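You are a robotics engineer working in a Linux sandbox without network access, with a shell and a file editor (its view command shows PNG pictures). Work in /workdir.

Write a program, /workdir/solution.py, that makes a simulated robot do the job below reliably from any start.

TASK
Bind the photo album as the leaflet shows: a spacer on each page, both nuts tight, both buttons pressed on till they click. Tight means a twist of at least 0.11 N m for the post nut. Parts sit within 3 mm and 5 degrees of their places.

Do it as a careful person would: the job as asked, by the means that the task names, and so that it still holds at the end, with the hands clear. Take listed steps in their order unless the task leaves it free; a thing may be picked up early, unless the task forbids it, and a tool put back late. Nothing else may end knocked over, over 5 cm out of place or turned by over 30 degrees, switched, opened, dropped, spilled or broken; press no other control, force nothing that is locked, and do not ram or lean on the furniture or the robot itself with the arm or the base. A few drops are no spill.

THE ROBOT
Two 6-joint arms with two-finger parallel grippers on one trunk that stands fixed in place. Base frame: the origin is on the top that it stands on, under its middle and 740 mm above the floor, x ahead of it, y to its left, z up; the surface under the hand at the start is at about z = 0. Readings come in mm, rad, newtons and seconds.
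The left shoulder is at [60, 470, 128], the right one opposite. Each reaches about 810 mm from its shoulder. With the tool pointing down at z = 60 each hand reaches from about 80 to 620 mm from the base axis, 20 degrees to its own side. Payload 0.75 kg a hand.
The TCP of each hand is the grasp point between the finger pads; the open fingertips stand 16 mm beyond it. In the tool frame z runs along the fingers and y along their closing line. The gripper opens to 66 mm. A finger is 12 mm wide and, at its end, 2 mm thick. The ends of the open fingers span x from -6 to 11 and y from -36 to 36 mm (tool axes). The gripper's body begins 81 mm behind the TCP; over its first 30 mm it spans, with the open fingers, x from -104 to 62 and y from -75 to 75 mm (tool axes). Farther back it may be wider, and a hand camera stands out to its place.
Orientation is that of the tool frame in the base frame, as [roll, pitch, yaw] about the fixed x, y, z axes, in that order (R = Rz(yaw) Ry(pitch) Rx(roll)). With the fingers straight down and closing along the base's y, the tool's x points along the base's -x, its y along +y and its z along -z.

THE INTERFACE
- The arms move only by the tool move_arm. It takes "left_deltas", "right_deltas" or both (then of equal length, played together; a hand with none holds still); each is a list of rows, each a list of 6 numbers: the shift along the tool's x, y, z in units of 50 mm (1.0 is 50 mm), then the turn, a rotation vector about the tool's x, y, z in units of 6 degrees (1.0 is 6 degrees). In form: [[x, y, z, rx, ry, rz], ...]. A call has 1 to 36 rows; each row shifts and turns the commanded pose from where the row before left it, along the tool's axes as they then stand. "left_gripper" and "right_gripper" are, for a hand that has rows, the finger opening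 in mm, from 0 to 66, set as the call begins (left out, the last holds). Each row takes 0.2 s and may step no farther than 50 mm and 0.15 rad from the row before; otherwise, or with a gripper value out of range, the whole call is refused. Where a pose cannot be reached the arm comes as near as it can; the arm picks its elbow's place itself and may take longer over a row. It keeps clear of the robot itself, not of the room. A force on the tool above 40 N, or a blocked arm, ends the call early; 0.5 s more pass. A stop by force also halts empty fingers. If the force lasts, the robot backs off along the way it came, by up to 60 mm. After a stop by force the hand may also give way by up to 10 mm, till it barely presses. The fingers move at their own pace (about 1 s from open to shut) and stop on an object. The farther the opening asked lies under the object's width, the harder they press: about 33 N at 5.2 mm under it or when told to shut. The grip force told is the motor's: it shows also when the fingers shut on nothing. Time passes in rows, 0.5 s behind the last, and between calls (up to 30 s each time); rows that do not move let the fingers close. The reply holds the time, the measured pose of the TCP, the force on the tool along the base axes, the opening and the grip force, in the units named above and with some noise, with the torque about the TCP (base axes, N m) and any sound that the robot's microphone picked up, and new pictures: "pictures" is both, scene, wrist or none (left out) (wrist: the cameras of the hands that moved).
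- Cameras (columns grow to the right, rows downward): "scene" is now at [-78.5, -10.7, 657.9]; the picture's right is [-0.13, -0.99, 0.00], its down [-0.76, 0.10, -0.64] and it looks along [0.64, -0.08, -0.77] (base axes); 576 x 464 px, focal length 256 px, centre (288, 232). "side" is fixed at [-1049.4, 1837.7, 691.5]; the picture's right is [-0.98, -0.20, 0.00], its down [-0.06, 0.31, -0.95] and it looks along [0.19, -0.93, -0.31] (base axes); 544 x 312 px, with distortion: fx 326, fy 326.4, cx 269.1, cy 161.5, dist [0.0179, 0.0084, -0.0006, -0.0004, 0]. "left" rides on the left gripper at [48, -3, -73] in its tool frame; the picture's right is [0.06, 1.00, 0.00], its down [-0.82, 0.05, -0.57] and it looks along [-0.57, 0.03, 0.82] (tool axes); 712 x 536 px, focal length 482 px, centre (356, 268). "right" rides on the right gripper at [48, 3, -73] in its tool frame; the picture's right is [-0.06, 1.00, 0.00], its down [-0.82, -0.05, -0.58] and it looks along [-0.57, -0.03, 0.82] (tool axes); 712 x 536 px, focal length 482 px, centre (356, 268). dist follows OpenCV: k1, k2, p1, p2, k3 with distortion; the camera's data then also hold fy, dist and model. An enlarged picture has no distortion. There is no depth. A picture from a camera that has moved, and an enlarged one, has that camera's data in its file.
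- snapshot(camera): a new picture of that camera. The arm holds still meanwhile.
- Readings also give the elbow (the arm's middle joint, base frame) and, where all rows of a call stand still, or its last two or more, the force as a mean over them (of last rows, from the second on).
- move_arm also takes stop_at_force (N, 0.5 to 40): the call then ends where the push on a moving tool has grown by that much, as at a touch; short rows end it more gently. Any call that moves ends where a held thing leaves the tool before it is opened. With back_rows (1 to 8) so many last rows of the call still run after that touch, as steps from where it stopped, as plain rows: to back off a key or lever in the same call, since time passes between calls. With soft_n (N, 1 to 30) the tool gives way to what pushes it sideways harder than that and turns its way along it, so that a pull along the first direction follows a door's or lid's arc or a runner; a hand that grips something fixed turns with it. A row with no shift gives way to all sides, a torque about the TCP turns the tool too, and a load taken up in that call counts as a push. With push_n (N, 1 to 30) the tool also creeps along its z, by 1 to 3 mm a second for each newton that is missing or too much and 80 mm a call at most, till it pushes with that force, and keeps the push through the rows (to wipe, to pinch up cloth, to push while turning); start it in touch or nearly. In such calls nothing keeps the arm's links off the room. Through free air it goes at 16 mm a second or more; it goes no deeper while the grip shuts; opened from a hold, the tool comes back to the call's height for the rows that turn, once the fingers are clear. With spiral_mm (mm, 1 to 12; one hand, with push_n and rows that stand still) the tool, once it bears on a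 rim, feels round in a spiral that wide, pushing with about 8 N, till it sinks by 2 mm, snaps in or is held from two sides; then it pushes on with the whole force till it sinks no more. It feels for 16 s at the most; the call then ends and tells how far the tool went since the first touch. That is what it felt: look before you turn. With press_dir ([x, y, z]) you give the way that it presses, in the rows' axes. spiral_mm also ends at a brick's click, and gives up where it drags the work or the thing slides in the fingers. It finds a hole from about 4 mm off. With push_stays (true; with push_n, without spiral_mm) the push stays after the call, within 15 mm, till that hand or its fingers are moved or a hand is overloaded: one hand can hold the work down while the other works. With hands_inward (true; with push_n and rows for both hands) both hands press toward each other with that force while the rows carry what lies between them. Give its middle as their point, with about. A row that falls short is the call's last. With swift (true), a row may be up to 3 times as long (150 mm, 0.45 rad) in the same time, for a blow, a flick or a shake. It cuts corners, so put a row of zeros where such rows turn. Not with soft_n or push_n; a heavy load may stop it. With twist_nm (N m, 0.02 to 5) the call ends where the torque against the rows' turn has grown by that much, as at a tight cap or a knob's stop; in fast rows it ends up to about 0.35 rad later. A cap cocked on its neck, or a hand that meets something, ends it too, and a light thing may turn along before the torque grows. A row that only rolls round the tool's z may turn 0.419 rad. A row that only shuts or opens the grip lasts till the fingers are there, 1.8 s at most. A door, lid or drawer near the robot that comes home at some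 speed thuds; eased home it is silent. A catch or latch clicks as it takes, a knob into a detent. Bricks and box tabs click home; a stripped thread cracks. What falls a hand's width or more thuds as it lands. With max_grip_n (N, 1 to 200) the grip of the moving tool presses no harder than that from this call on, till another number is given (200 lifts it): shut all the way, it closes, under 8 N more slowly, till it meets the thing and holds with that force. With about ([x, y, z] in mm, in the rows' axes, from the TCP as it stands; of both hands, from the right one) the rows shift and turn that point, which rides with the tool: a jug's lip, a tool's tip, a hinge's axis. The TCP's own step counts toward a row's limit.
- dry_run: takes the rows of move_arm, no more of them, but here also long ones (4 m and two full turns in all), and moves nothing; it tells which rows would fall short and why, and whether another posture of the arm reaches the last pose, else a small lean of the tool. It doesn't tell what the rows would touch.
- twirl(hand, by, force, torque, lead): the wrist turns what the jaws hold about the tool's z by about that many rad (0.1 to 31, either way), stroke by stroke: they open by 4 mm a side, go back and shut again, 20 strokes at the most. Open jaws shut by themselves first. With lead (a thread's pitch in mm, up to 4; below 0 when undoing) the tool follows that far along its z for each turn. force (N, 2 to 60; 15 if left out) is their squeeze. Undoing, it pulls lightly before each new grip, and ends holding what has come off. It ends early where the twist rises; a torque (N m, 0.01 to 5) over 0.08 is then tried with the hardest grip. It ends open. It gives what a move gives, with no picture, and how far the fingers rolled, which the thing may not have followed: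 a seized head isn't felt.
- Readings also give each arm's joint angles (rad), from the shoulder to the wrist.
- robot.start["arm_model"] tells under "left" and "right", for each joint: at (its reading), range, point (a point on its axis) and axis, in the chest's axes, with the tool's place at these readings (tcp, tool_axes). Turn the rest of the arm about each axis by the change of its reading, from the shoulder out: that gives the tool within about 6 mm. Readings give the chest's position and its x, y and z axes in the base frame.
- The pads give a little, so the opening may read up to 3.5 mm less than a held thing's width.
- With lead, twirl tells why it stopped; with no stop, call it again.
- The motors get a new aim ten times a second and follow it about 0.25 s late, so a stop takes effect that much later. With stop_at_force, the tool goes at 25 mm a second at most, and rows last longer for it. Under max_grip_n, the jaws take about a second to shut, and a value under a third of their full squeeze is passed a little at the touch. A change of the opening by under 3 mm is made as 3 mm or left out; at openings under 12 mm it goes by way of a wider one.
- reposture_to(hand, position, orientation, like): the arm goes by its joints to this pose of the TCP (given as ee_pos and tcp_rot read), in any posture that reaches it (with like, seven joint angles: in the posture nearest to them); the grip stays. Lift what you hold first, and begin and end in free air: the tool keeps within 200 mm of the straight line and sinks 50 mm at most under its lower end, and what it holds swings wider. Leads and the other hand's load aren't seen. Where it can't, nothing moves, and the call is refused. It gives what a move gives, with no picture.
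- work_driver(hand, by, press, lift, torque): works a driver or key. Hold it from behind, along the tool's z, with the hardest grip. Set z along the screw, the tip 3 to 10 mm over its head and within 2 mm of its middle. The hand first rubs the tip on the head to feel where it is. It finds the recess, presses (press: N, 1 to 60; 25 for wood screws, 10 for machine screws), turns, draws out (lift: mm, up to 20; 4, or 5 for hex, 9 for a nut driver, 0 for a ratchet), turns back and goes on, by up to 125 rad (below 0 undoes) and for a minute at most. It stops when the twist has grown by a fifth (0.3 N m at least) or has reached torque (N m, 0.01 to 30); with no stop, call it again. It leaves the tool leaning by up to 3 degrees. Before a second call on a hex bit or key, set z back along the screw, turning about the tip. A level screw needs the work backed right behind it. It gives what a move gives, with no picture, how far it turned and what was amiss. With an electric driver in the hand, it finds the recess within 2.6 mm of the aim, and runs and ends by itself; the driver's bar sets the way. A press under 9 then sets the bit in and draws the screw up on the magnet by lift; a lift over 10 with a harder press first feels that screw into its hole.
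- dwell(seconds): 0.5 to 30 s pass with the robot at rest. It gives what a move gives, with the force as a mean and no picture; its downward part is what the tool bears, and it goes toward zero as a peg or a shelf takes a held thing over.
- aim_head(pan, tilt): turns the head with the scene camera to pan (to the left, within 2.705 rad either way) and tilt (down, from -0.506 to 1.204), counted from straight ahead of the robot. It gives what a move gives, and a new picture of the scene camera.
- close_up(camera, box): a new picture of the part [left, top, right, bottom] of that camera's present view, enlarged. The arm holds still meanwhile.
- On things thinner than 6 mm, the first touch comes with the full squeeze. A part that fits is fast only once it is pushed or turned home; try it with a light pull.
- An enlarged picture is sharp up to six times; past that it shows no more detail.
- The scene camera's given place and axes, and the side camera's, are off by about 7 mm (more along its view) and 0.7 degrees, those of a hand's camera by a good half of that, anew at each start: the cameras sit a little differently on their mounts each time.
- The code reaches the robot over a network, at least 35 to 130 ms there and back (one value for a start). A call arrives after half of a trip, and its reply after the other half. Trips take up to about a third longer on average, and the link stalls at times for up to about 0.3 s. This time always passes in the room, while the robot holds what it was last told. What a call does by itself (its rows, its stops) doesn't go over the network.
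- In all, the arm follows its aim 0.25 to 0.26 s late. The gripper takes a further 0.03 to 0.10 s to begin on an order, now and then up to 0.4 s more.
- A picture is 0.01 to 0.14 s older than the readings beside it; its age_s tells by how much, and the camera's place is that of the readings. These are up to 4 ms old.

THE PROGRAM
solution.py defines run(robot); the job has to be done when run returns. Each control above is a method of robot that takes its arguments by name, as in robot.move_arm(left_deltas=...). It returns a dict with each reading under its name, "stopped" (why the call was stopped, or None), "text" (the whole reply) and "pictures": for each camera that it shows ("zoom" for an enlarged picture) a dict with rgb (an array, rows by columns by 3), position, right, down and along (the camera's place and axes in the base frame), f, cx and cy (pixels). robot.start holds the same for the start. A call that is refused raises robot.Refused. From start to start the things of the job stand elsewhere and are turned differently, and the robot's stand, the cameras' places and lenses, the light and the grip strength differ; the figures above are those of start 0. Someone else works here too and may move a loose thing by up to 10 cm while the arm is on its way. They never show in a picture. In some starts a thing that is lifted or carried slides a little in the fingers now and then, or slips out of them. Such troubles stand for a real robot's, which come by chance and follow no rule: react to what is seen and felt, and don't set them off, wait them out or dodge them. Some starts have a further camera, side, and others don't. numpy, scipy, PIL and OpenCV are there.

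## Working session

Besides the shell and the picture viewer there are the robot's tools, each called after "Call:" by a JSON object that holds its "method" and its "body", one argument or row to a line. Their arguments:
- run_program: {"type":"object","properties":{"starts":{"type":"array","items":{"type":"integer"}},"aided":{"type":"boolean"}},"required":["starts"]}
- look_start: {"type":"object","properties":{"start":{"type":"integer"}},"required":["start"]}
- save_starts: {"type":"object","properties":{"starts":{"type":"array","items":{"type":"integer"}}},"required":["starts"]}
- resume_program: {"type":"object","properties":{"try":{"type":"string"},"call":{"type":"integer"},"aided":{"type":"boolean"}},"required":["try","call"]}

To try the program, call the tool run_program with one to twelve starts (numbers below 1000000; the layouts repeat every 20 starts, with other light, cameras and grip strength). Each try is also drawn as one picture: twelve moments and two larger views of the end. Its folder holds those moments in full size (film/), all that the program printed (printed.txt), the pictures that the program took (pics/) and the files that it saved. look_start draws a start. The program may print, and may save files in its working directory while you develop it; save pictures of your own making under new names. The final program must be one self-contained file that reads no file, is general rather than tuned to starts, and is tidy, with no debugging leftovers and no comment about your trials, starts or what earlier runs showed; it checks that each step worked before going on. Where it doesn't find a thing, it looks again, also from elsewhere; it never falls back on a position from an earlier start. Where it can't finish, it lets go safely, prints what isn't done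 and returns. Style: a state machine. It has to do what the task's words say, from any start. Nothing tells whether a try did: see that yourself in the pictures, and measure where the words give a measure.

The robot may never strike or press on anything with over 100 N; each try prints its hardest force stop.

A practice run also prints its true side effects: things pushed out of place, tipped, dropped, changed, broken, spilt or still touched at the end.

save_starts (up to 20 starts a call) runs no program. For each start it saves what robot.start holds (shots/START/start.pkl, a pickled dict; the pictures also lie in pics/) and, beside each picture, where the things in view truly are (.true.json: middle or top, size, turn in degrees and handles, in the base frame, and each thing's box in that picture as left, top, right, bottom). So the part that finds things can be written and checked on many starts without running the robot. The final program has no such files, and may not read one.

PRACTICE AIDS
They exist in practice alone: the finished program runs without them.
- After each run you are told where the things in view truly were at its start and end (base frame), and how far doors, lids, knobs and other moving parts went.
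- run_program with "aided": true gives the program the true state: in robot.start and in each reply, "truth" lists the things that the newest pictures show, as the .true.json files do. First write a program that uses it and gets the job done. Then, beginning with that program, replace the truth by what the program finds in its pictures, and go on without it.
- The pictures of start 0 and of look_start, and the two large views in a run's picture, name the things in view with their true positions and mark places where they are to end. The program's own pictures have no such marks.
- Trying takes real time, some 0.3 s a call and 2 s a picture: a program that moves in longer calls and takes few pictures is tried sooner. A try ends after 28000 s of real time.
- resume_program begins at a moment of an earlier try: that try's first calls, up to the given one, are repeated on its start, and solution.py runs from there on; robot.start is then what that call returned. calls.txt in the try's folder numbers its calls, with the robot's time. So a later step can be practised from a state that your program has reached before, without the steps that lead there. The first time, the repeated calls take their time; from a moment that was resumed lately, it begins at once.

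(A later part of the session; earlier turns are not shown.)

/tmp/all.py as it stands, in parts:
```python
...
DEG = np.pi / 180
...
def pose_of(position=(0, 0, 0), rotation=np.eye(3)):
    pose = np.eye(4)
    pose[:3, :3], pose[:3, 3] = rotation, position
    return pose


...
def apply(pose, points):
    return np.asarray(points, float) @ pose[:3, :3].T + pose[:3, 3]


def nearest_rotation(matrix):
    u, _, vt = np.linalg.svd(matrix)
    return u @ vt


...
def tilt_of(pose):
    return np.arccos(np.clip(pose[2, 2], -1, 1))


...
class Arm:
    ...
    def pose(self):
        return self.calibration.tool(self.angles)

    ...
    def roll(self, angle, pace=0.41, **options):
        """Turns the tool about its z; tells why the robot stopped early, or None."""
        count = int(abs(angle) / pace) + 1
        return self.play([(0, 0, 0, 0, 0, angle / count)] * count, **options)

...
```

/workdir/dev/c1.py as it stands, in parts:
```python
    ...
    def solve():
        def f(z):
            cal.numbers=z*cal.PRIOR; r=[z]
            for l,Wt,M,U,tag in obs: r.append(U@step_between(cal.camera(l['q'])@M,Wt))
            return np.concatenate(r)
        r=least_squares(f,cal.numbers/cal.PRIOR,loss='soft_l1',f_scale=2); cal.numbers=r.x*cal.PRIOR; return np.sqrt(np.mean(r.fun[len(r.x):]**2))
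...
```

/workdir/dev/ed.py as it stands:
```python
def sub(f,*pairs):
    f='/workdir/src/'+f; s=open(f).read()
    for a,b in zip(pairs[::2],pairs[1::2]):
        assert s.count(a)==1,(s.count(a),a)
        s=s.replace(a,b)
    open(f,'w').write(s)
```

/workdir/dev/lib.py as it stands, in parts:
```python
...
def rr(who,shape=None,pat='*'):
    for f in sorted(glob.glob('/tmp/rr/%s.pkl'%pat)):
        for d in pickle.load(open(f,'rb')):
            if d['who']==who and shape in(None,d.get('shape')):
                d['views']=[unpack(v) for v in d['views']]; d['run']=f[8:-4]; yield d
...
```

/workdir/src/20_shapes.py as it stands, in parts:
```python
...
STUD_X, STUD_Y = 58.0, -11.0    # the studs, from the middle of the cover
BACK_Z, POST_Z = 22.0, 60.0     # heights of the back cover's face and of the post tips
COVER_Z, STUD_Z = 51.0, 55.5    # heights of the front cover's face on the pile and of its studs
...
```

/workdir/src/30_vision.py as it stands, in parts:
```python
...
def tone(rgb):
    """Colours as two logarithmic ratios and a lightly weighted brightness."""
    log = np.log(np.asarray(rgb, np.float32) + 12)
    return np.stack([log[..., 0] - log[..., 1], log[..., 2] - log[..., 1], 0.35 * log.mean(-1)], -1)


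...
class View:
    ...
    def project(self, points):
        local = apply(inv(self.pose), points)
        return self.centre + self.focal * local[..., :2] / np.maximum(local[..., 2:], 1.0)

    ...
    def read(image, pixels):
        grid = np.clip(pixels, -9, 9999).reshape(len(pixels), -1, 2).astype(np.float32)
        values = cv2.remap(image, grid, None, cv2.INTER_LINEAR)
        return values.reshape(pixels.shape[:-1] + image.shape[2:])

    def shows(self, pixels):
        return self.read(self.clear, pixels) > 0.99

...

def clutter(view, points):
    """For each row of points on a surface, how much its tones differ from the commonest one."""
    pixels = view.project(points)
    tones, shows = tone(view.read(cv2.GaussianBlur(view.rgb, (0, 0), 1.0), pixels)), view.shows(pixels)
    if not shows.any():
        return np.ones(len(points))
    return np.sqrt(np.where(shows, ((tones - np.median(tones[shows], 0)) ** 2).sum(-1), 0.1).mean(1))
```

View /workdir/v/a.png

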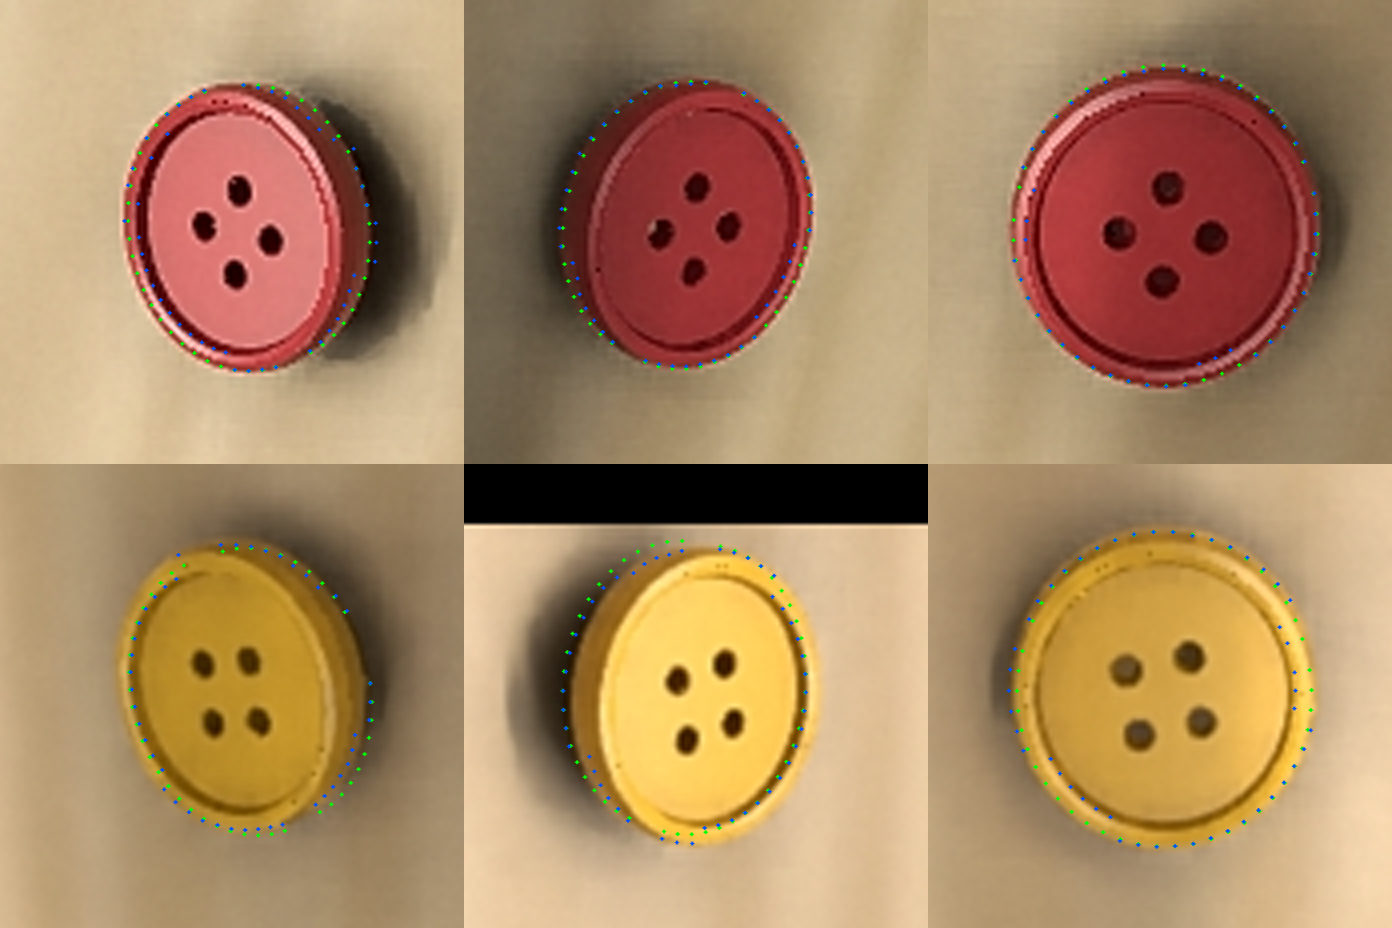

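```bash
cd /workdir; export OMP_NUM_THREADS=1; python3 - <<'E'
f='src/30_vision.py'; a=open(f).read()
i=a.index("def clutter(")
a=a[:i]+'''def dark_holes(view, pose):
    """The four holes in a button's face, where they seem to lie in the plane of the pose, in order round their middle."""
    cell = 0.1
    grid = np.stack(np.meshgrid(*[np.arange(-8, 8, cell)] * 2, [0], indexing='ij'), -1)[:, :, 0]
    face = np.log(view.read(view.rgb, view.project(apply(pose, grid))).sum(-1) + 30)
    dark = cv2.GaussianBlur(face, (0, 0), 1.6 / cell) - cv2.GaussianBlur(face, (0, 0), 0.7 / cell)
    dark[norm(grid, axis=2) > 7.5] = 0
    holes = []
    for _ in range(4):
        distance = norm(grid - grid[np.unravel_index(dark.argmax(), dark.shape)], axis=2)
        weights = np.maximum(dark - 0.4 * dark.max(), 1e-9) * (distance < 2)
        holes.append(np.average(grid.reshape(-1, 3), 0, weights.ravel()))
        dark[distance < 3] = 0
    ways = holes - np.mean(holes, 0)
    return apply(pose, holes)[np.argsort(np.arctan2(ways[:, 1], ways[:, 0]))]


def button_pose(views, pose):
    """Betters a button's pose by the holes in its face, which tell its lean better than its outline; None if they don't show."""
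    sights = []
    for view in views:
        eye, holes = view.pose[:3, 3], dark_holes(view, pose)
        square = np.allclose(norm(holes - holes.mean(0), axis=1), BUTTON_HOLES, atol=1.2)
        if square and view.shows(view.project(holes)).all():
            first = sights[0][1] if sights else holes
            holes = min((np.roll(holes, count, 0) for count in range(4)), key=lambda holes: norm(holes - first))
            sights.append((eye, holes))
    if len(sights) < 2:
        return None
    points = []
    for index in range(4):
        rays = [(holes[index] - eye) / norm(holes[index] - eye) for eye, holes in sights]
        across = [np.eye(3) - np.outer(ray, ray) for ray in rays]
        points.append(np.linalg.solve(sum(across), sum(each @ eye for each, (eye, _) in zip(across, sights))))
    first, second = points[0] - points[2], points[1] - points[3]
    if not np.allclose([norm(first), norm(second), norm(first + second) / np.sqrt(2)], 2 * BUTTON_HOLES, atol=0.5):
        return None
    return pose_of(np.mean(points, 0), nearest_rotation(np.c_[first, second, np.cross(first, second)]))


def hues_at(views, points):
    """The hue at each of the points in each of the views; NaN where it does not show."""
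    hues = []
    for view in views:
        pixels = view.project(points)
        seen = tone(view.read(cv2.GaussianBlur(view.rgb, (0, 0), 1.0), pixels)) - view.cast
        hues.append(np.where(view.shows(pixels)[..., None], seen[..., :2], np.nan))
    return np.ma.masked_invalid(hues)


def commonest(hues):
    return np.ma.median(hues.reshape(-1, 2), 0).filled(0)


def clutter(hues, bare):
    """For each row of points, how much its hues differ from that of bare ground."""
    strange = np.ma.minimum(((hues - bare) ** 2).sum(-1), 0.4 ** 2)
    return np.sqrt(strange.mean(0).filled(0.2 ** 2).mean(1))
'''
open(f,'w').write(a)
import sys; sys.path.insert(0,'dev')
from ed import sub
sub('20_shapes.py',"BACK_Z, POST_Z =","BUTTON_HOLES = 3.8              # the four holes in a button's face, from its middle\nBACK_Z, POST_Z =")
E
cat > dev/b7.py <<'E'
from lib import *
np.set_printoptions(precision=2,suppress=True,linewidth=200)
for d in rr('examine_round','BUTTON'):
    p=button_pose(d['views'],d['pose'])
    T=[t for t in d['truth'] if 'button' in t['name'] and np.hypot(*(np.array(t['centre'][:2])-d['pose'][:2,3]))<30]
    print(d['run'],d['call'],d['colour'],len(d['views']),d['pose'][:3,3],'%.0f'%(tilt_of(d['pose'])/DEG),'->',None if p is None else (p[:3,3]-d['pose'][:3,3],round(float(p[2,3]),1),round(float(tilt_of(p)/DEG),1)),'true',T[0]['tilt'] if T else '-')
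E
python3 dev/b7.py; cat /tmp/a.log; ls /tmp/rr
```

```text
024_0 609 red 3 [ 307.1  -478.54   11.66] 4 -> (array([ 0.12, -0.02, -1.04]), 10.6, 4.8) true 5
024_0 622 red 3 [ 307.46 -478.63   11.57] 5 -> (array([ 0.  ,  0.05, -0.96]), 10.6, 4.6) true 5
024_0 635 red 3 [ 307.51 -478.69   11.48] 4 -> (array([-0.06,  0.03, -1.09]), 10.4, 4.5) true 5
024_0 648 red 3 [ 307.34 -478.56   11.58] 4 -> (array([ 0.04, -0.02, -1.07]), 10.5, 4.8) true 5
024_0 661 red 3 [ 307.28 -478.75   11.68] 5 -> (array([ 0.04,  0.05, -1.06]), 10.6, 4.7) true 5
024_0 674 red 3 [ 307.44 -478.63   11.66] 5 -> (array([ 0.03,  0.02, -1.02]), 10.6, 4.5) true 5
024_0 701 red 3 [168.73 -25.54   9.06] 7 -> (array([-0.34,  0.4 ,  0.23]), 9.3, 0.4) true 0
024_0 732 yellow 3 [ 176.06 -208.91   10.07] 15 -> (array([-0.48,  0.01, -0.09]), 10.0, 0.8) true 0
024_1 658 red 3 [ 245.59 -333.26   17.58] 12 -> (array([-0.45, -0.1 , -0.36]), 17.2, 0.3) true 0
024_1 685 red 3 [154.59 -20.75  10.83] 14 -> (array([-0.29,  0.29, -0.56]), 10.3, 1.3) true 0
024_1 728 yellow 3 [  58.04 -165.59    9.12] 6 -> (array([-0.5 , -0.08, -0.12]), 9.0, 0.4) true 0
024_11 593 red 3 [ 329.48 -481.16   14.47] 50 -> (array([-0.02,  0.69, -1.05]), 13.4, 56.6) true 56
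024_11 620 red 3 [138.66  -2.67   9.39] 13 -> (array([-0.15,  0.47,  0.27]), 9.7, 0.7) true 0
024_11 651 yellow 3 [ 111.79 -263.22   10.01] 15 -> (array([-0.49, -0.34,  0.03]), 10.0, 0.6) true 0
024_13 647 red 3 [ 395.64 -477.39   11.63] 3 -> (array([-0.03, -0.03, -0.34]), 11.3, 0.6) true 0
024_13 673 red 3 [147.08  -1.37   9.38] 14 -> (array([-0.35,  0.37, -0.01]), 9.4, 0.4) true 0
024_14 600 red 3 [ 267.05 -413.45   18.86] 3 -> (array([-0.18, -0.13, -0.64]), 18.2, 0.4) true 0
024_14 626 red 3 [167.41 -24.     9.92] 10 -> (array([-0.38,  0.35, -0.05]), 9.9, 0.3) true 0
024_14 655 yellow 3 [ 142.87 -353.59   10.52] 8 -> (array([-0.56, -0.2 ,  0.06]), 10.6, 0.4) true 0
024_16 680 red 3 [ 284.28 -398.31   18.15] 4 -> (array([ 0.11, -0.23, -1.12]), 17.0, 0.7) true 0
024_16 705 red 3 [179.21 -26.27   9.36] 10 -> (array([-0.29,  0.37, -0.05]), 9.3, 0.1) true 0
024_3 607 red 3 [ 328.96 -488.95   14.93] 30 -> (array([-0.25,  0.54, -0.74]), 14.2, 30.1) true 30
024_3 633 red 3 [148.19  -2.56  10.38] 13 -> (array([-0.15,  0.5 ,  0.43]), 10.8, 0.6) true 0
024_3 662 yellow 3 [ 107.92 -341.08   11.28] 7 -> (array([-0.28,  0.14, -0.3 ]), 11.0, 0.2) true 0
024_3 707 yellow 3 [169.02 -24.36  10.64] 9 -> (array([-0.53, -0.1 , -0.4 ]), 10.2, 0.4) true 0
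024_0.pkl
024_1.pkl
024_11.pkl
024_13.pkl
024_14.pkl
024_16.pkl
024_3.pkl
```

```bash
cd /workdir && ls && wc -l src/* && ls /tmp/rr 2>/dev/null; ps aux | grep rerun | head
```

```text
__pycache__
bak
dev
pics
runs
shots
solution.py
src
start0
v
  107 src/10_geom.py
  115 src/20_shapes.py
  246 src/30_vision.py
   82 src/40_body.py
  244 src/50_arm.py
  273 src/60_scout.py
  416 src/70_binder.py
 1483 total
024_0.pkl
024_1.pkl
024_11.pkl
024_13.pkl
024_14.pkl
024_16.pkl
024_3.pkl
agent     7489  0.0  0.0   4320  2640 ?        S    21:27   0:00 grep rerun
```

```bash
cd /workdir && cat src/10_geom.py src/20_shapes.py
```

```text
"""Binds the photo album: pages and spacers, the front cover, two nuts and two buttons.

Lengths are in mm and angles in rad. A pose is a 4 x 4 matrix in the base frame.
"""
import itertools
from dataclasses import dataclass
from enum import Enum, auto

import cv2
import numpy as np
from numpy.linalg import inv, norm
from scipy.ndimage import gaussian_filter1d
from scipy.optimize import least_squares
from scipy.spatial.transform import Rotation

DEG = np.pi / 180
UP = np.array([0.0, 0.0, 1.0])


class Setback(Exception):
    """A step has not worked."""


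class OutOfReach(Setback):
    def __init__(self, hand):
        super().__init__('a place is out of the reach of the %s hand' % hand)


# ---------------------------------------------------------------- poses

def pose_of(position=(0, 0, 0), rotation=np.eye(3)):
    pose = np.eye(4)
    pose[:3, :3], pose[:3, 3] = rotation, position
    return pose


def rotation_of(vector):
    return cv2.Rodrigues(np.asarray(vector, float))[0]


def rotvec_of(rotation):
    return Rotation.from_matrix(rotation[:3, :3]).as_rotvec()


def shift(x=0, y=0, z=0):
    return pose_of((x, y, z))


def turn(x=0, y=0, z=0):
    return pose_of(rotation=rotation_of((x, y, z)))


def step_pose(step):
    """The pose of six numbers: a shift and a rotation vector."""
    return pose_of(step[:3], rotation_of(step[3:]))


def step_between(a, b):
    """The six numbers that lead from pose a to pose b, in the axes of a."""
    relative = inv(a) @ b
    return np.r_[relative[:3, 3], rotvec_of(relative)]


def apply(pose, points):
    return np.asarray(points, float) @ pose[:3, :3].T + pose[:3, 3]


def nearest_rotation(matrix):
    u, _, vt = np.linalg.svd(matrix)
    return u @ vt


def level(position, yaw=0.0):
    """The pose of a thing that lies flat."""
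    return pose_of(position) @ turn(z=yaw)


def pointing_down(position, yaw):
    """The pose of a tool with its fingers straight down and its x along the given bearing."""
    return level(position, yaw) @ np.diag([1.0, -1.0, -1.0, 1.0])


def yaw_of(pose):
    return np.arctan2(pose[1, 0], pose[0, 0])


def tilt_of(pose):
    return np.arccos(np.clip(pose[2, 2], -1, 1))


def wrapped(angle):
    return (angle + np.pi) % (2 * np.pi) - np.pi


def levelled(pose):
    return level(pose[:3, 3], yaw_of(pose))


def apart(a, b):
    """How far two poses lie from each other, seen from above."""
    return norm(a[:2, 3] - b[:2, 3])


def spread(across, height, tilt, yaw):
    """Standard deviations of the six numbers of a step."""
    return np.array([across, across, height, tilt * DEG, tilt * DEG, yaw * DEG], float)


# ---------------------------------------------------------------- the things

COLOURS = {
    'white': (215, 207, 190), 'kraft': (155, 123, 82), 'brass': (208, 170, 76),
    'red': (166, 50, 52), 'orange': (210, 122, 45), 'yellow': (203, 160, 42), 'green': (87, 140, 72),
    'purple': (100, 65, 125), 'teal': (58, 146, 144),
}
PAGE_COLOURS = ('red', 'orange', 'yellow', 'green', 'purple')      # in the leaflet's order
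HOLE_X, HOLE_Y = 60.0, 22.0     # the holes and posts, from the middle of a page
STUD_X, STUD_Y = 58.0, -11.0    # the studs, from the middle of the cover
BUTTON_HOLES = 3.8              # the four holes in a button's face, from its middle
BACK_Z, POST_Z = 22.0, 60.0     # heights of the back cover's face and of the post tips
COVER_Z, STUD_Z = 51.0, 55.5    # heights of the front cover's face on the pile and of its studs
BOARD_Z, RACK_Z = 8.0, 16.5     # heights of the boards and of the racks on them


def edge_row(point, outward, span, white=False, facing=(-1, 1), key=False):
    """One place on an edge.

    outward leads off the thing's colour (off white, if white), span is half of the stretch that is
    read, and the edge shows while the sine at which it faces the camera lies within facing. Key
    places are those that fix where the thing is along its length.
    """
    return np.r_[point, outward, span * np.cross(outward, UP), white, facing, key]


def rectangle(x, y, z, half_x, half_y, sign=1, pitch=7.0, **kind):
    rows = []
    for side in (1, -1):
        for u in np.linspace(4 - half_x, half_x - 4, int(2 * half_x / pitch)):
            rows.append(edge_row((x + u, y + side * half_y, z), (0, side * sign, 0), 2.5, **kind))
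        for v in np.linspace(4 - half_y, half_y - 4, max(3, int(2 * half_y / pitch))):
            rows.append(edge_row((x + side * half_x, y + v, z), (side * sign, 0, 0), 2.0, **kind))
    return rows


def circle(x, y, z, radius, count, sign=1, **kind):
    ways = [np.array([np.cos(a), np.sin(a), 0]) for a in np.arange(count) * 2 * np.pi / count]
    return [edge_row((x, y, z) + radius * way, sign * way, 0.12 * radius, **kind) for way in ways]


class Shape:
    """The edges of a thing and its coloured face.

    The origin is the middle of that face, and shading tells how far its tone may differ at an edge.
    The edges of a glossy thing are told by hue alone.
    """

    def __init__(self, rows, covers, length, width, height, hole_y=HOLE_Y, shading=0.6, glossy=False):
        rows = np.array(rows)
        self.points, self.outward, self.span = rows[:, 0:3], rows[:, 3:6], rows[:, 6:9]
        self.white, self.facing, self.key = rows[:, 9] > 0, rows[:, 10:12], rows[:, 12] > 0
        self.covers, self.length, self.width, self.height = covers, length, width, height
        self.round, self.shading, self.glossy = length == width, shading, glossy
        self.holes = np.array([(0, 0, -height)] if self.round else [(x, hole_y, -height) for x in (-HOLE_X, HOLE_X)])
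        x, y = np.meshgrid(np.arange(-84, 85, 2.0), np.arange(-28, 29, 2.0))
        inner = np.all([covers(x + dx, y + dy) for dx in (-1.5, 1.5) for dy in (-1.5, 1.5)], axis=0)
        self.face = np.c_[x[inner], y[inner], 0 * x[inner]]

    def distance(self, x, y):
        """How far points lie outside the outline."""
        if self.round:
            return np.hypot(x, y) - self.width / 2
        return np.maximum(abs(x) - self.length / 2, abs(y) - self.width / 2)

    def beyond(self, pose, points):
        """How far points lie outside the outline of the thing at that pose."""
        local = apply(inv(pose), points)
        return self.distance(local[..., 0], local[..., 1])

    def stencil(self, yaw, u, v):
        """Weights on the grid u, v that tell the face, turned by yaw, from what is around it."""
        x, y = u * np.cos(yaw) + v * np.sin(yaw), v * np.cos(yaw) - u * np.sin(yaw)
        face = self.covers(x, y)
        rest = ~face & (self.distance(x, y) < 6)
        weights = face / face.sum() - rest / rest.sum()
        for hole_x, hole_y, _ in self.holes if self.key.any() and not self.round else ():
            from_hole = np.hypot(x - hole_x, y - hole_y)
            hole, rim = from_hole < 3, (from_hole > 4) & (from_hole < 6.5)
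            weights += 0.15 * (rim / rim.sum() - hole / hole.sum())
        return weights.astype(np.float32)


def within(x, y, half_x, half_y):
    return (abs(x) <= half_x) & (abs(y) <= half_y)


def punched(half_width, hole_y):
    rows = rectangle(0, 0, 0, 85, half_width, pitch=5, facing=(-1, 0.08))
    for side in (1, -1):
        rows += circle(side * HOLE_X, hole_y, 0, 3.0, 24, sign=-1, facing=(-1, 0.1), key=True)
    return rows


def photos():
    rows = []
    for x in (-54, 0, 54):
        rows += rectangle(x, -6.5, 3, 24, 18.5, pitch=9, white=True)
        rows += rectangle(x, -6.5, 3, 22.5, 17, pitch=9, sign=-1, white=True)
    return rows


BACK = Shape(rectangle(0, 0, 0, 85, 29, pitch=5), lambda x, y: within(x, y, 85, 29), 170, 58, 4.0, shading=0.3)
PAGE = Shape(punched(29, HOLE_Y) + photos(),
             lambda x, y: within(x, y, 85, 29) & ~within(x, y + 6.5, 78, 18.5), 170, 58, 2.0)
COVER = Shape(punched(29, HOLE_Y) + rectangle(0, -7, 0, 32, 12, pitch=4, white=True),
              lambda x, y: within(x, y, 85, 29) & ~within(x, y + 7, 32, 12), 170, 58, 4.0)
SPACER = Shape(punched(7, 0), lambda x, y: within(x, y, 85, 7), 170, 14, 3.0, hole_y=0.0)
NUT = Shape(circle(0, 0, 0, 9.75, 36) + circle(0, 0, -10, 9.75, 36, facing=(0.2, 1))
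            + circle(0, 0, 0, 2.7, 16, sign=-1, key=True),
            lambda x, y: (np.hypot(x, y) <= 10) & (np.hypot(x, y) > 2.7), 20, 20, 13.0)
BUTTON = Shape(circle(0, 0, 0, 12.6, 48, facing=(-1, 0)) + circle(0, 0, -4, 12.55, 48, facing=(0, 0.56))
               + circle(0, 0, -10.3, 9, 32, facing=(0.62, 1)),
               lambda x, y: np.hypot(x, y) <= 13, 26, 26, 10.3, glossy=True)
```

```bash
cd /workdir && cat src/30_vision.py
```

```text
# ---------------------------------------------------------------- seeing

def tone(rgb):
    """Colours as two logarithmic ratios and a lightly weighted brightness."""
    log = np.log(np.asarray(rgb, np.float32) + 12)
    return np.stack([log[..., 0] - log[..., 1], log[..., 2] - log[..., 1], 0.35 * log.mean(-1)], -1)


def colour_name(seen):
    """The sheets' colour that a tone is nearest to; the bright ones are told apart by hue alone."""
    hues = {name: tone(COLOURS[name])[:2] for name in PAGE_COLOURS + ('teal',)}
    if norm(seen[:2] - tone(COLOURS['kraft'])[:2]) < 0.27:
        return 'kraft'
    return max(hues, key=lambda name: seen[:2] @ hues[name] / norm(hues[name]))


def camera_pose(picture):
    axes = np.c_[picture['right'], picture['down'], picture['along']]
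    return pose_of(picture['position'], nearest_rotation(axes))


class View:
    """A picture with the pose of its camera, its colour cast and the parts that the fingers hide."""

    def __init__(self, picture, pose, cast=np.zeros(3)):
        self.rgb = np.asarray(picture['rgb'], np.float32)
        self.pose, self.cast, self.focal = pose, cast, float(picture['f'])
        self.centre = np.array([picture['cx'], picture['cy']], float) - 0.5
        self.clear = np.ones(self.rgb.shape[:2], np.float32)

    def project(self, points):
        local = apply(inv(self.pose), points)
        return self.centre + self.focal * local[..., :2] / np.maximum(local[..., 2:], 1.0)

    @staticmethod
    def read(image, pixels):
        grid = np.clip(pixels, -9, 9999).reshape(len(pixels), -1, 2).astype(np.float32)
        values = cv2.remap(image, grid, None, cv2.INTER_LINEAR)
        return values.reshape(pixels.shape[:-1] + image.shape[2:])

    def shows(self, pixels):
        return self.read(self.clear, pixels) > 0.99

    def hide(self, points):
        outline = cv2.convexHull(self.project(points).round().astype(np.int32))
        cv2.fillConvexPoly(self.clear, outline, 0)

    def expected(self, colour):
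        return tone(COLOURS[colour]) + self.cast

    def tone_at(self, points):
        """The middling tone at those of the points that show, or None."""
        pixels = self.project(points)
        pixels = pixels[self.shows(pixels)]
        return tone(np.median(self.read(self.rgb, pixels), 0)) if len(pixels) > 5 else None


@dataclass
class Sighting:
    pose: np.ndarray
    support: float = 0.0        # share of the edges in view that were found where they belong
    count: int = 0              # how many these are
    keys: float = 0.0           # that share among the key edges
    colour: str = None          # the sheets' colour that is nearest to its face's
    information: np.ndarray = None

    def sure(self, support=0.65, count=25):
        return self.support >= support and self.count >= count


def trace_edges(view, shape, pose, ink, radius):
    """Looks across each edge of the shape, radius pixels either way.

    Gives the rows in view, for each the pixel of its edge and the normal there, and which were found.
    """
    points = apply(pose, shape.points)
    outward, span = shape.outward @ pose[:3, :3].T, shape.span @ pose[:3, :3].T
    to_eye = view.pose[:3, 3] - points
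    facing = (outward * to_eye).sum(1) / norm(to_eye, axis=1)
    pixels = view.project(points)
    along = view.project(points + span) - pixels
    rows = np.flatnonzero((facing >= shape.facing[:, 0]) & (facing <= shape.facing[:, 1])
                          & view.shows(pixels + along) & view.shows(pixels - along))
    if len(rows) == 0:
        return rows, pixels[rows], pixels[rows], rows > 0
    pixels, along = pixels[rows], along[rows]
    normal = along[:, ::-1] * (-1, 1) / norm(along, axis=1)[:, None]
    normal *= np.sign(((view.project(points[rows] + 0.1 * outward[rows]) - pixels) * normal).sum(1))[:, None]
    offsets = np.arange(-radius - 3, radius + 3.01, 0.5)
    lines = pixels[:, None] + offsets[:, None] * normal[:, None]
    profile = np.median(view.read(view.rgb, lines[:, :, None] + np.linspace(-1, 1, 7)[:, None] * along[:, None, None]), 2)
    inks = np.where(shape.white[rows, None], view.expected('white'), ink)
    if shape.glossy:
        signal = 300 * profile / (profile.sum(2, keepdims=True) + 10)
        foreign = 0.6 * norm((tone(profile) - inks[:, None])[..., :2], axis=2)
    else:
        signal, foreign = profile ** 2 / 255, norm(tone(profile) - inks[:, None], axis=2)
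    slope = norm(gaussian_filter1d(signal, 1.6, axis=1, order=1), axis=2)
    inner, outer = np.roll(foreign, 4, 1), np.roll(foreign, -4, 1)
    visible = view.shows(lines)
    score = slope * np.exp(-(inner / 0.35) ** 2 - 0.5 * (offsets / radius) ** 2) * (outer > inner + 0.02)
    score *= (slope >= np.roll(slope, 1, 1)) & (slope > np.roll(slope, -1, 1))
    score *= np.roll(visible, 5, 1) & np.roll(visible, -5, 1) & (abs(offsets) <= radius)
    each, best = np.arange(len(rows)), score.argmax(1).clip(1, len(offsets) - 2)
    before, peak, after = (slope[each, best + k] for k in (-1, 0, 1))
    offset = offsets[best] - 0.15 + 0.25 * (before - after) / np.minimum(before - 2 * peak + after, -1e-6)
    found = (score[each, best] > 0.8) & (inner[each, best] < shape.shading)
    return rows, pixels + offset[:, None] * normal, normal, found


def edge_errors(view, pose, points, pixels, normals):
    """Distances in pixels of the projected points from their edges, and their slopes by a step of the pose."""
    to_camera = inv(view.pose) @ pose
    local = apply(to_camera, points)
    depth = np.maximum(local[:, 2:], 1.0)
    errors = ((view.centre + view.focal * local[:, :2] / depth - pixels) * normals).sum(1)
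    pull = np.c_[normals, -(normals * local[:, :2] / depth).sum(1)] * view.focal / depth @ to_camera[:3, :3]
    return errors, np.c_[pull, np.cross(points, pull)]


def fit_shape(views, shape, colour, guess, sigma, reach=3.0):
    """Fits the shape's edges to the views, from a guess that is good to about reach mm."""
    pose = guess
    widest = np.clip(reach * views[0].focal / norm(guess[:3, 3] - views[0].pose[:3, 3]), 3, 60)
    for radius in [widest] + [widest * 0.6 ** k for k in range(7) if widest * 0.6 ** k > 3] + [3, 2.5]:
        inks = [(view, view.tone_at(apply(pose, shape.face))) for view in views]
        inks = [(view, ink) for view, ink in inks if ink is not None]
        traces = [(view, *trace_edges(view, shape, pose, view.expected(colour) if shape.glossy else ink, radius))
                  for view, ink in inks]
        if sum(trace[4].sum() for trace in traces) < 10:
            return Sighting(guess)
        keys = np.concatenate([shape.key[trace[1]] for trace in traces])
        found = np.concatenate([trace[4] for trace in traces])
        for scale in np.maximum(radius / np.array([2, 3, 5, 8, 8]), 0.4):
            parts = [edge_errors(view, pose, shape.points[rows], pixels, normals) for view, rows, pixels, normals, _ in traces]
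            errors, slopes = (np.concatenate(part) for part in zip(*parts))
            weights = found * (1 + keys) / (scale ** 2 + errors ** 2)
            information = slopes.T @ (slopes * weights[:, None])
            pull = slopes.T @ (weights * errors) + step_between(guess, pose) / sigma ** 2
            pose = pose @ step_pose(-np.linalg.solve(information + np.diag(sigma ** -2), pull))
    good = found & (abs(errors) < (1.2 if len(views) == 1 else 1.8))
    return Sighting(pose, good.mean(), good.sum(), good[keys].mean() if keys.any() else 1.0,
                    colour_name(np.mean([ink - view.cast for view, ink in inks], 0)), information)


def best_fit(views, shape, colour, guesses, sigma, reach):
    """The best of the fits from several guesses."""
    best = Sighting(np.eye(4))
    for guess in guesses:
        best = max(best, fit_shape(views, shape, colour, guess, sigma, reach), key=lambda fit: fit.support * fit.count)
        if best.sure(0.9):
            break
    return best


def propose(views, shape, colour, low, high, z, yaws, most=1, least=0.1, ignored=()):
    """Poses at height z, between the corners low and high, where the thing's colour has its outline.

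    least is the lowest score that counts; ignored lists shapes with their poses, on which nothing is sought.
    """
    cell = 1.0 if shape.round else 1.5
    reach = int((np.hypot(shape.length, shape.width) / 2 + 6) / cell)
    xs, ys = (np.arange(low[i] - reach * cell, high[i] + reach * cell, cell) for i in (0, 1))
    grid = np.stack(np.meshgrid(xs, ys, [z], indexing='ij'), -1)[:, :, 0]
    likeness, seen = np.zeros(grid.shape[:2], np.float32), np.zeros(grid.shape[:2], bool)
    for view in views:
        pixels = view.project(grid)
        blur = max(0.3, 0.5 * cell * view.focal / norm(view.pose[:3, 3] - grid.mean((0, 1))))
        shows = view.shows(pixels)
        tones = tone(view.read(cv2.GaussianBlur(view.rgb, (0, 0), blur), pixels)[shows])
        foreign = norm(tones - view.expected(colour), axis=1) / (0.2 if colour in ('kraft', 'white') else 0.4)
        likeness[shows] = np.maximum(likeness[shows], np.exp(-foreign ** 2))
        seen |= shows
    likeness[~seen] = 0.2
    for other, pose in ignored:
        likeness[other.beyond(pose, grid) < 5] = 0
    u, v = cell * np.mgrid[-reach:reach + 1, -reach:reach + 1]
    scores = [cv2.filter2D(likeness, -1, shape.stencil(yaw, u, v))[reach:-reach, reach:-reach] for yaw in yaws]
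    best, which = np.max(scores, 0), np.argmax(scores, 0)
    grid, proposals = grid[reach:-reach, reach:-reach], []
    while len(proposals) < most and best.max() > least:
        at = np.unravel_index(best.argmax(), best.shape)
        proposals.append(level(grid[at], yaws[which[at]]))
        best[shape.beyond(proposals[-1], grid) < 8] = 0
    return proposals


def dark_holes(view, pose):
    """The four holes in a button's face, where they seem to lie in the plane of the pose, in order round their middle."""
    cell = 0.1
    grid = np.stack(np.meshgrid(*[np.arange(-8, 8, cell)] * 2, [0], indexing='ij'), -1)[:, :, 0]
    face = np.log(view.read(view.rgb, view.project(apply(pose, grid))).sum(-1) + 30)
    dark = cv2.GaussianBlur(face, (0, 0), 1.6 / cell) - cv2.GaussianBlur(face, (0, 0), 0.7 / cell)
    dark[norm(grid, axis=2) > 7.5] = 0
    holes = []
    for _ in range(4):
        distance = norm(grid - grid[np.unravel_index(dark.argmax(), dark.shape)], axis=2)
        weights = np.maximum(dark - 0.4 * dark.max(), 1e-9) * (distance < 2)
        holes.append(np.average(grid.reshape(-1, 3), 0, weights.ravel()))
        dark[distance < 3] = 0
    ways = holes - np.mean(holes, 0)
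    return apply(pose, holes)[np.argsort(np.arctan2(ways[:, 1], ways[:, 0]))]


def button_pose(views, pose):
    """Betters a button's pose by the holes in its face, which tell its lean better than its outline; None if they don't show."""
    sights = []
    for view in views:
        eye, holes = view.pose[:3, 3], dark_holes(view, pose)
        square = np.allclose(norm(holes - holes.mean(0), axis=1), BUTTON_HOLES, atol=1.2)
        if square and view.shows(view.project(holes)).all():
            first = sights[0][1] if sights else holes
            holes = min((np.roll(holes, count, 0) for count in range(4)), key=lambda holes: norm(holes - first))
            sights.append((eye, holes))
    if len(sights) < 2:
        return None
    points = []
    for index in range(4):
        rays = [(holes[index] - eye) / norm(holes[index] - eye) for eye, holes in sights]
        across = [np.eye(3) - np.outer(ray, ray) for ray in rays]
        points.append(np.linalg.solve(sum(across), sum(each @ eye for each, (eye, _) in zip(across, sights))))
    first, second = points[0] - points[2], points[1] - points[3]
    if not np.allclose([norm(first), norm(second), norm(first + second) / np.sqrt(2)], 2 * BUTTON_HOLES, atol=0.5):
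        return None
    return pose_of(np.mean(points, 0), nearest_rotation(np.c_[first, second, np.cross(first, second)]))


def hues_at(views, points):
    """The hue at each of the points in each of the views; NaN where it does not show."""
    hues = []
    for view in views:
        pixels = view.project(points)
        seen = tone(view.read(cv2.GaussianBlur(view.rgb, (0, 0), 1.0), pixels)) - view.cast
        hues.append(np.where(view.shows(pixels)[..., None], seen[..., :2], np.nan))
    return np.ma.masked_invalid(hues)


def commonest(hues):
    return np.ma.median(hues.reshape(-1, 2), 0).filled(0)


def clutter(hues, bare):
    """For each row of points, how much its hues differ from that of bare ground."""
    strange = np.ma.minimum(((hues - bare) ** 2).sum(-1), 0.4 ** 2)
    return np.sqrt(strange.mean(0).filled(0.2 ** 2).mean(1))
```

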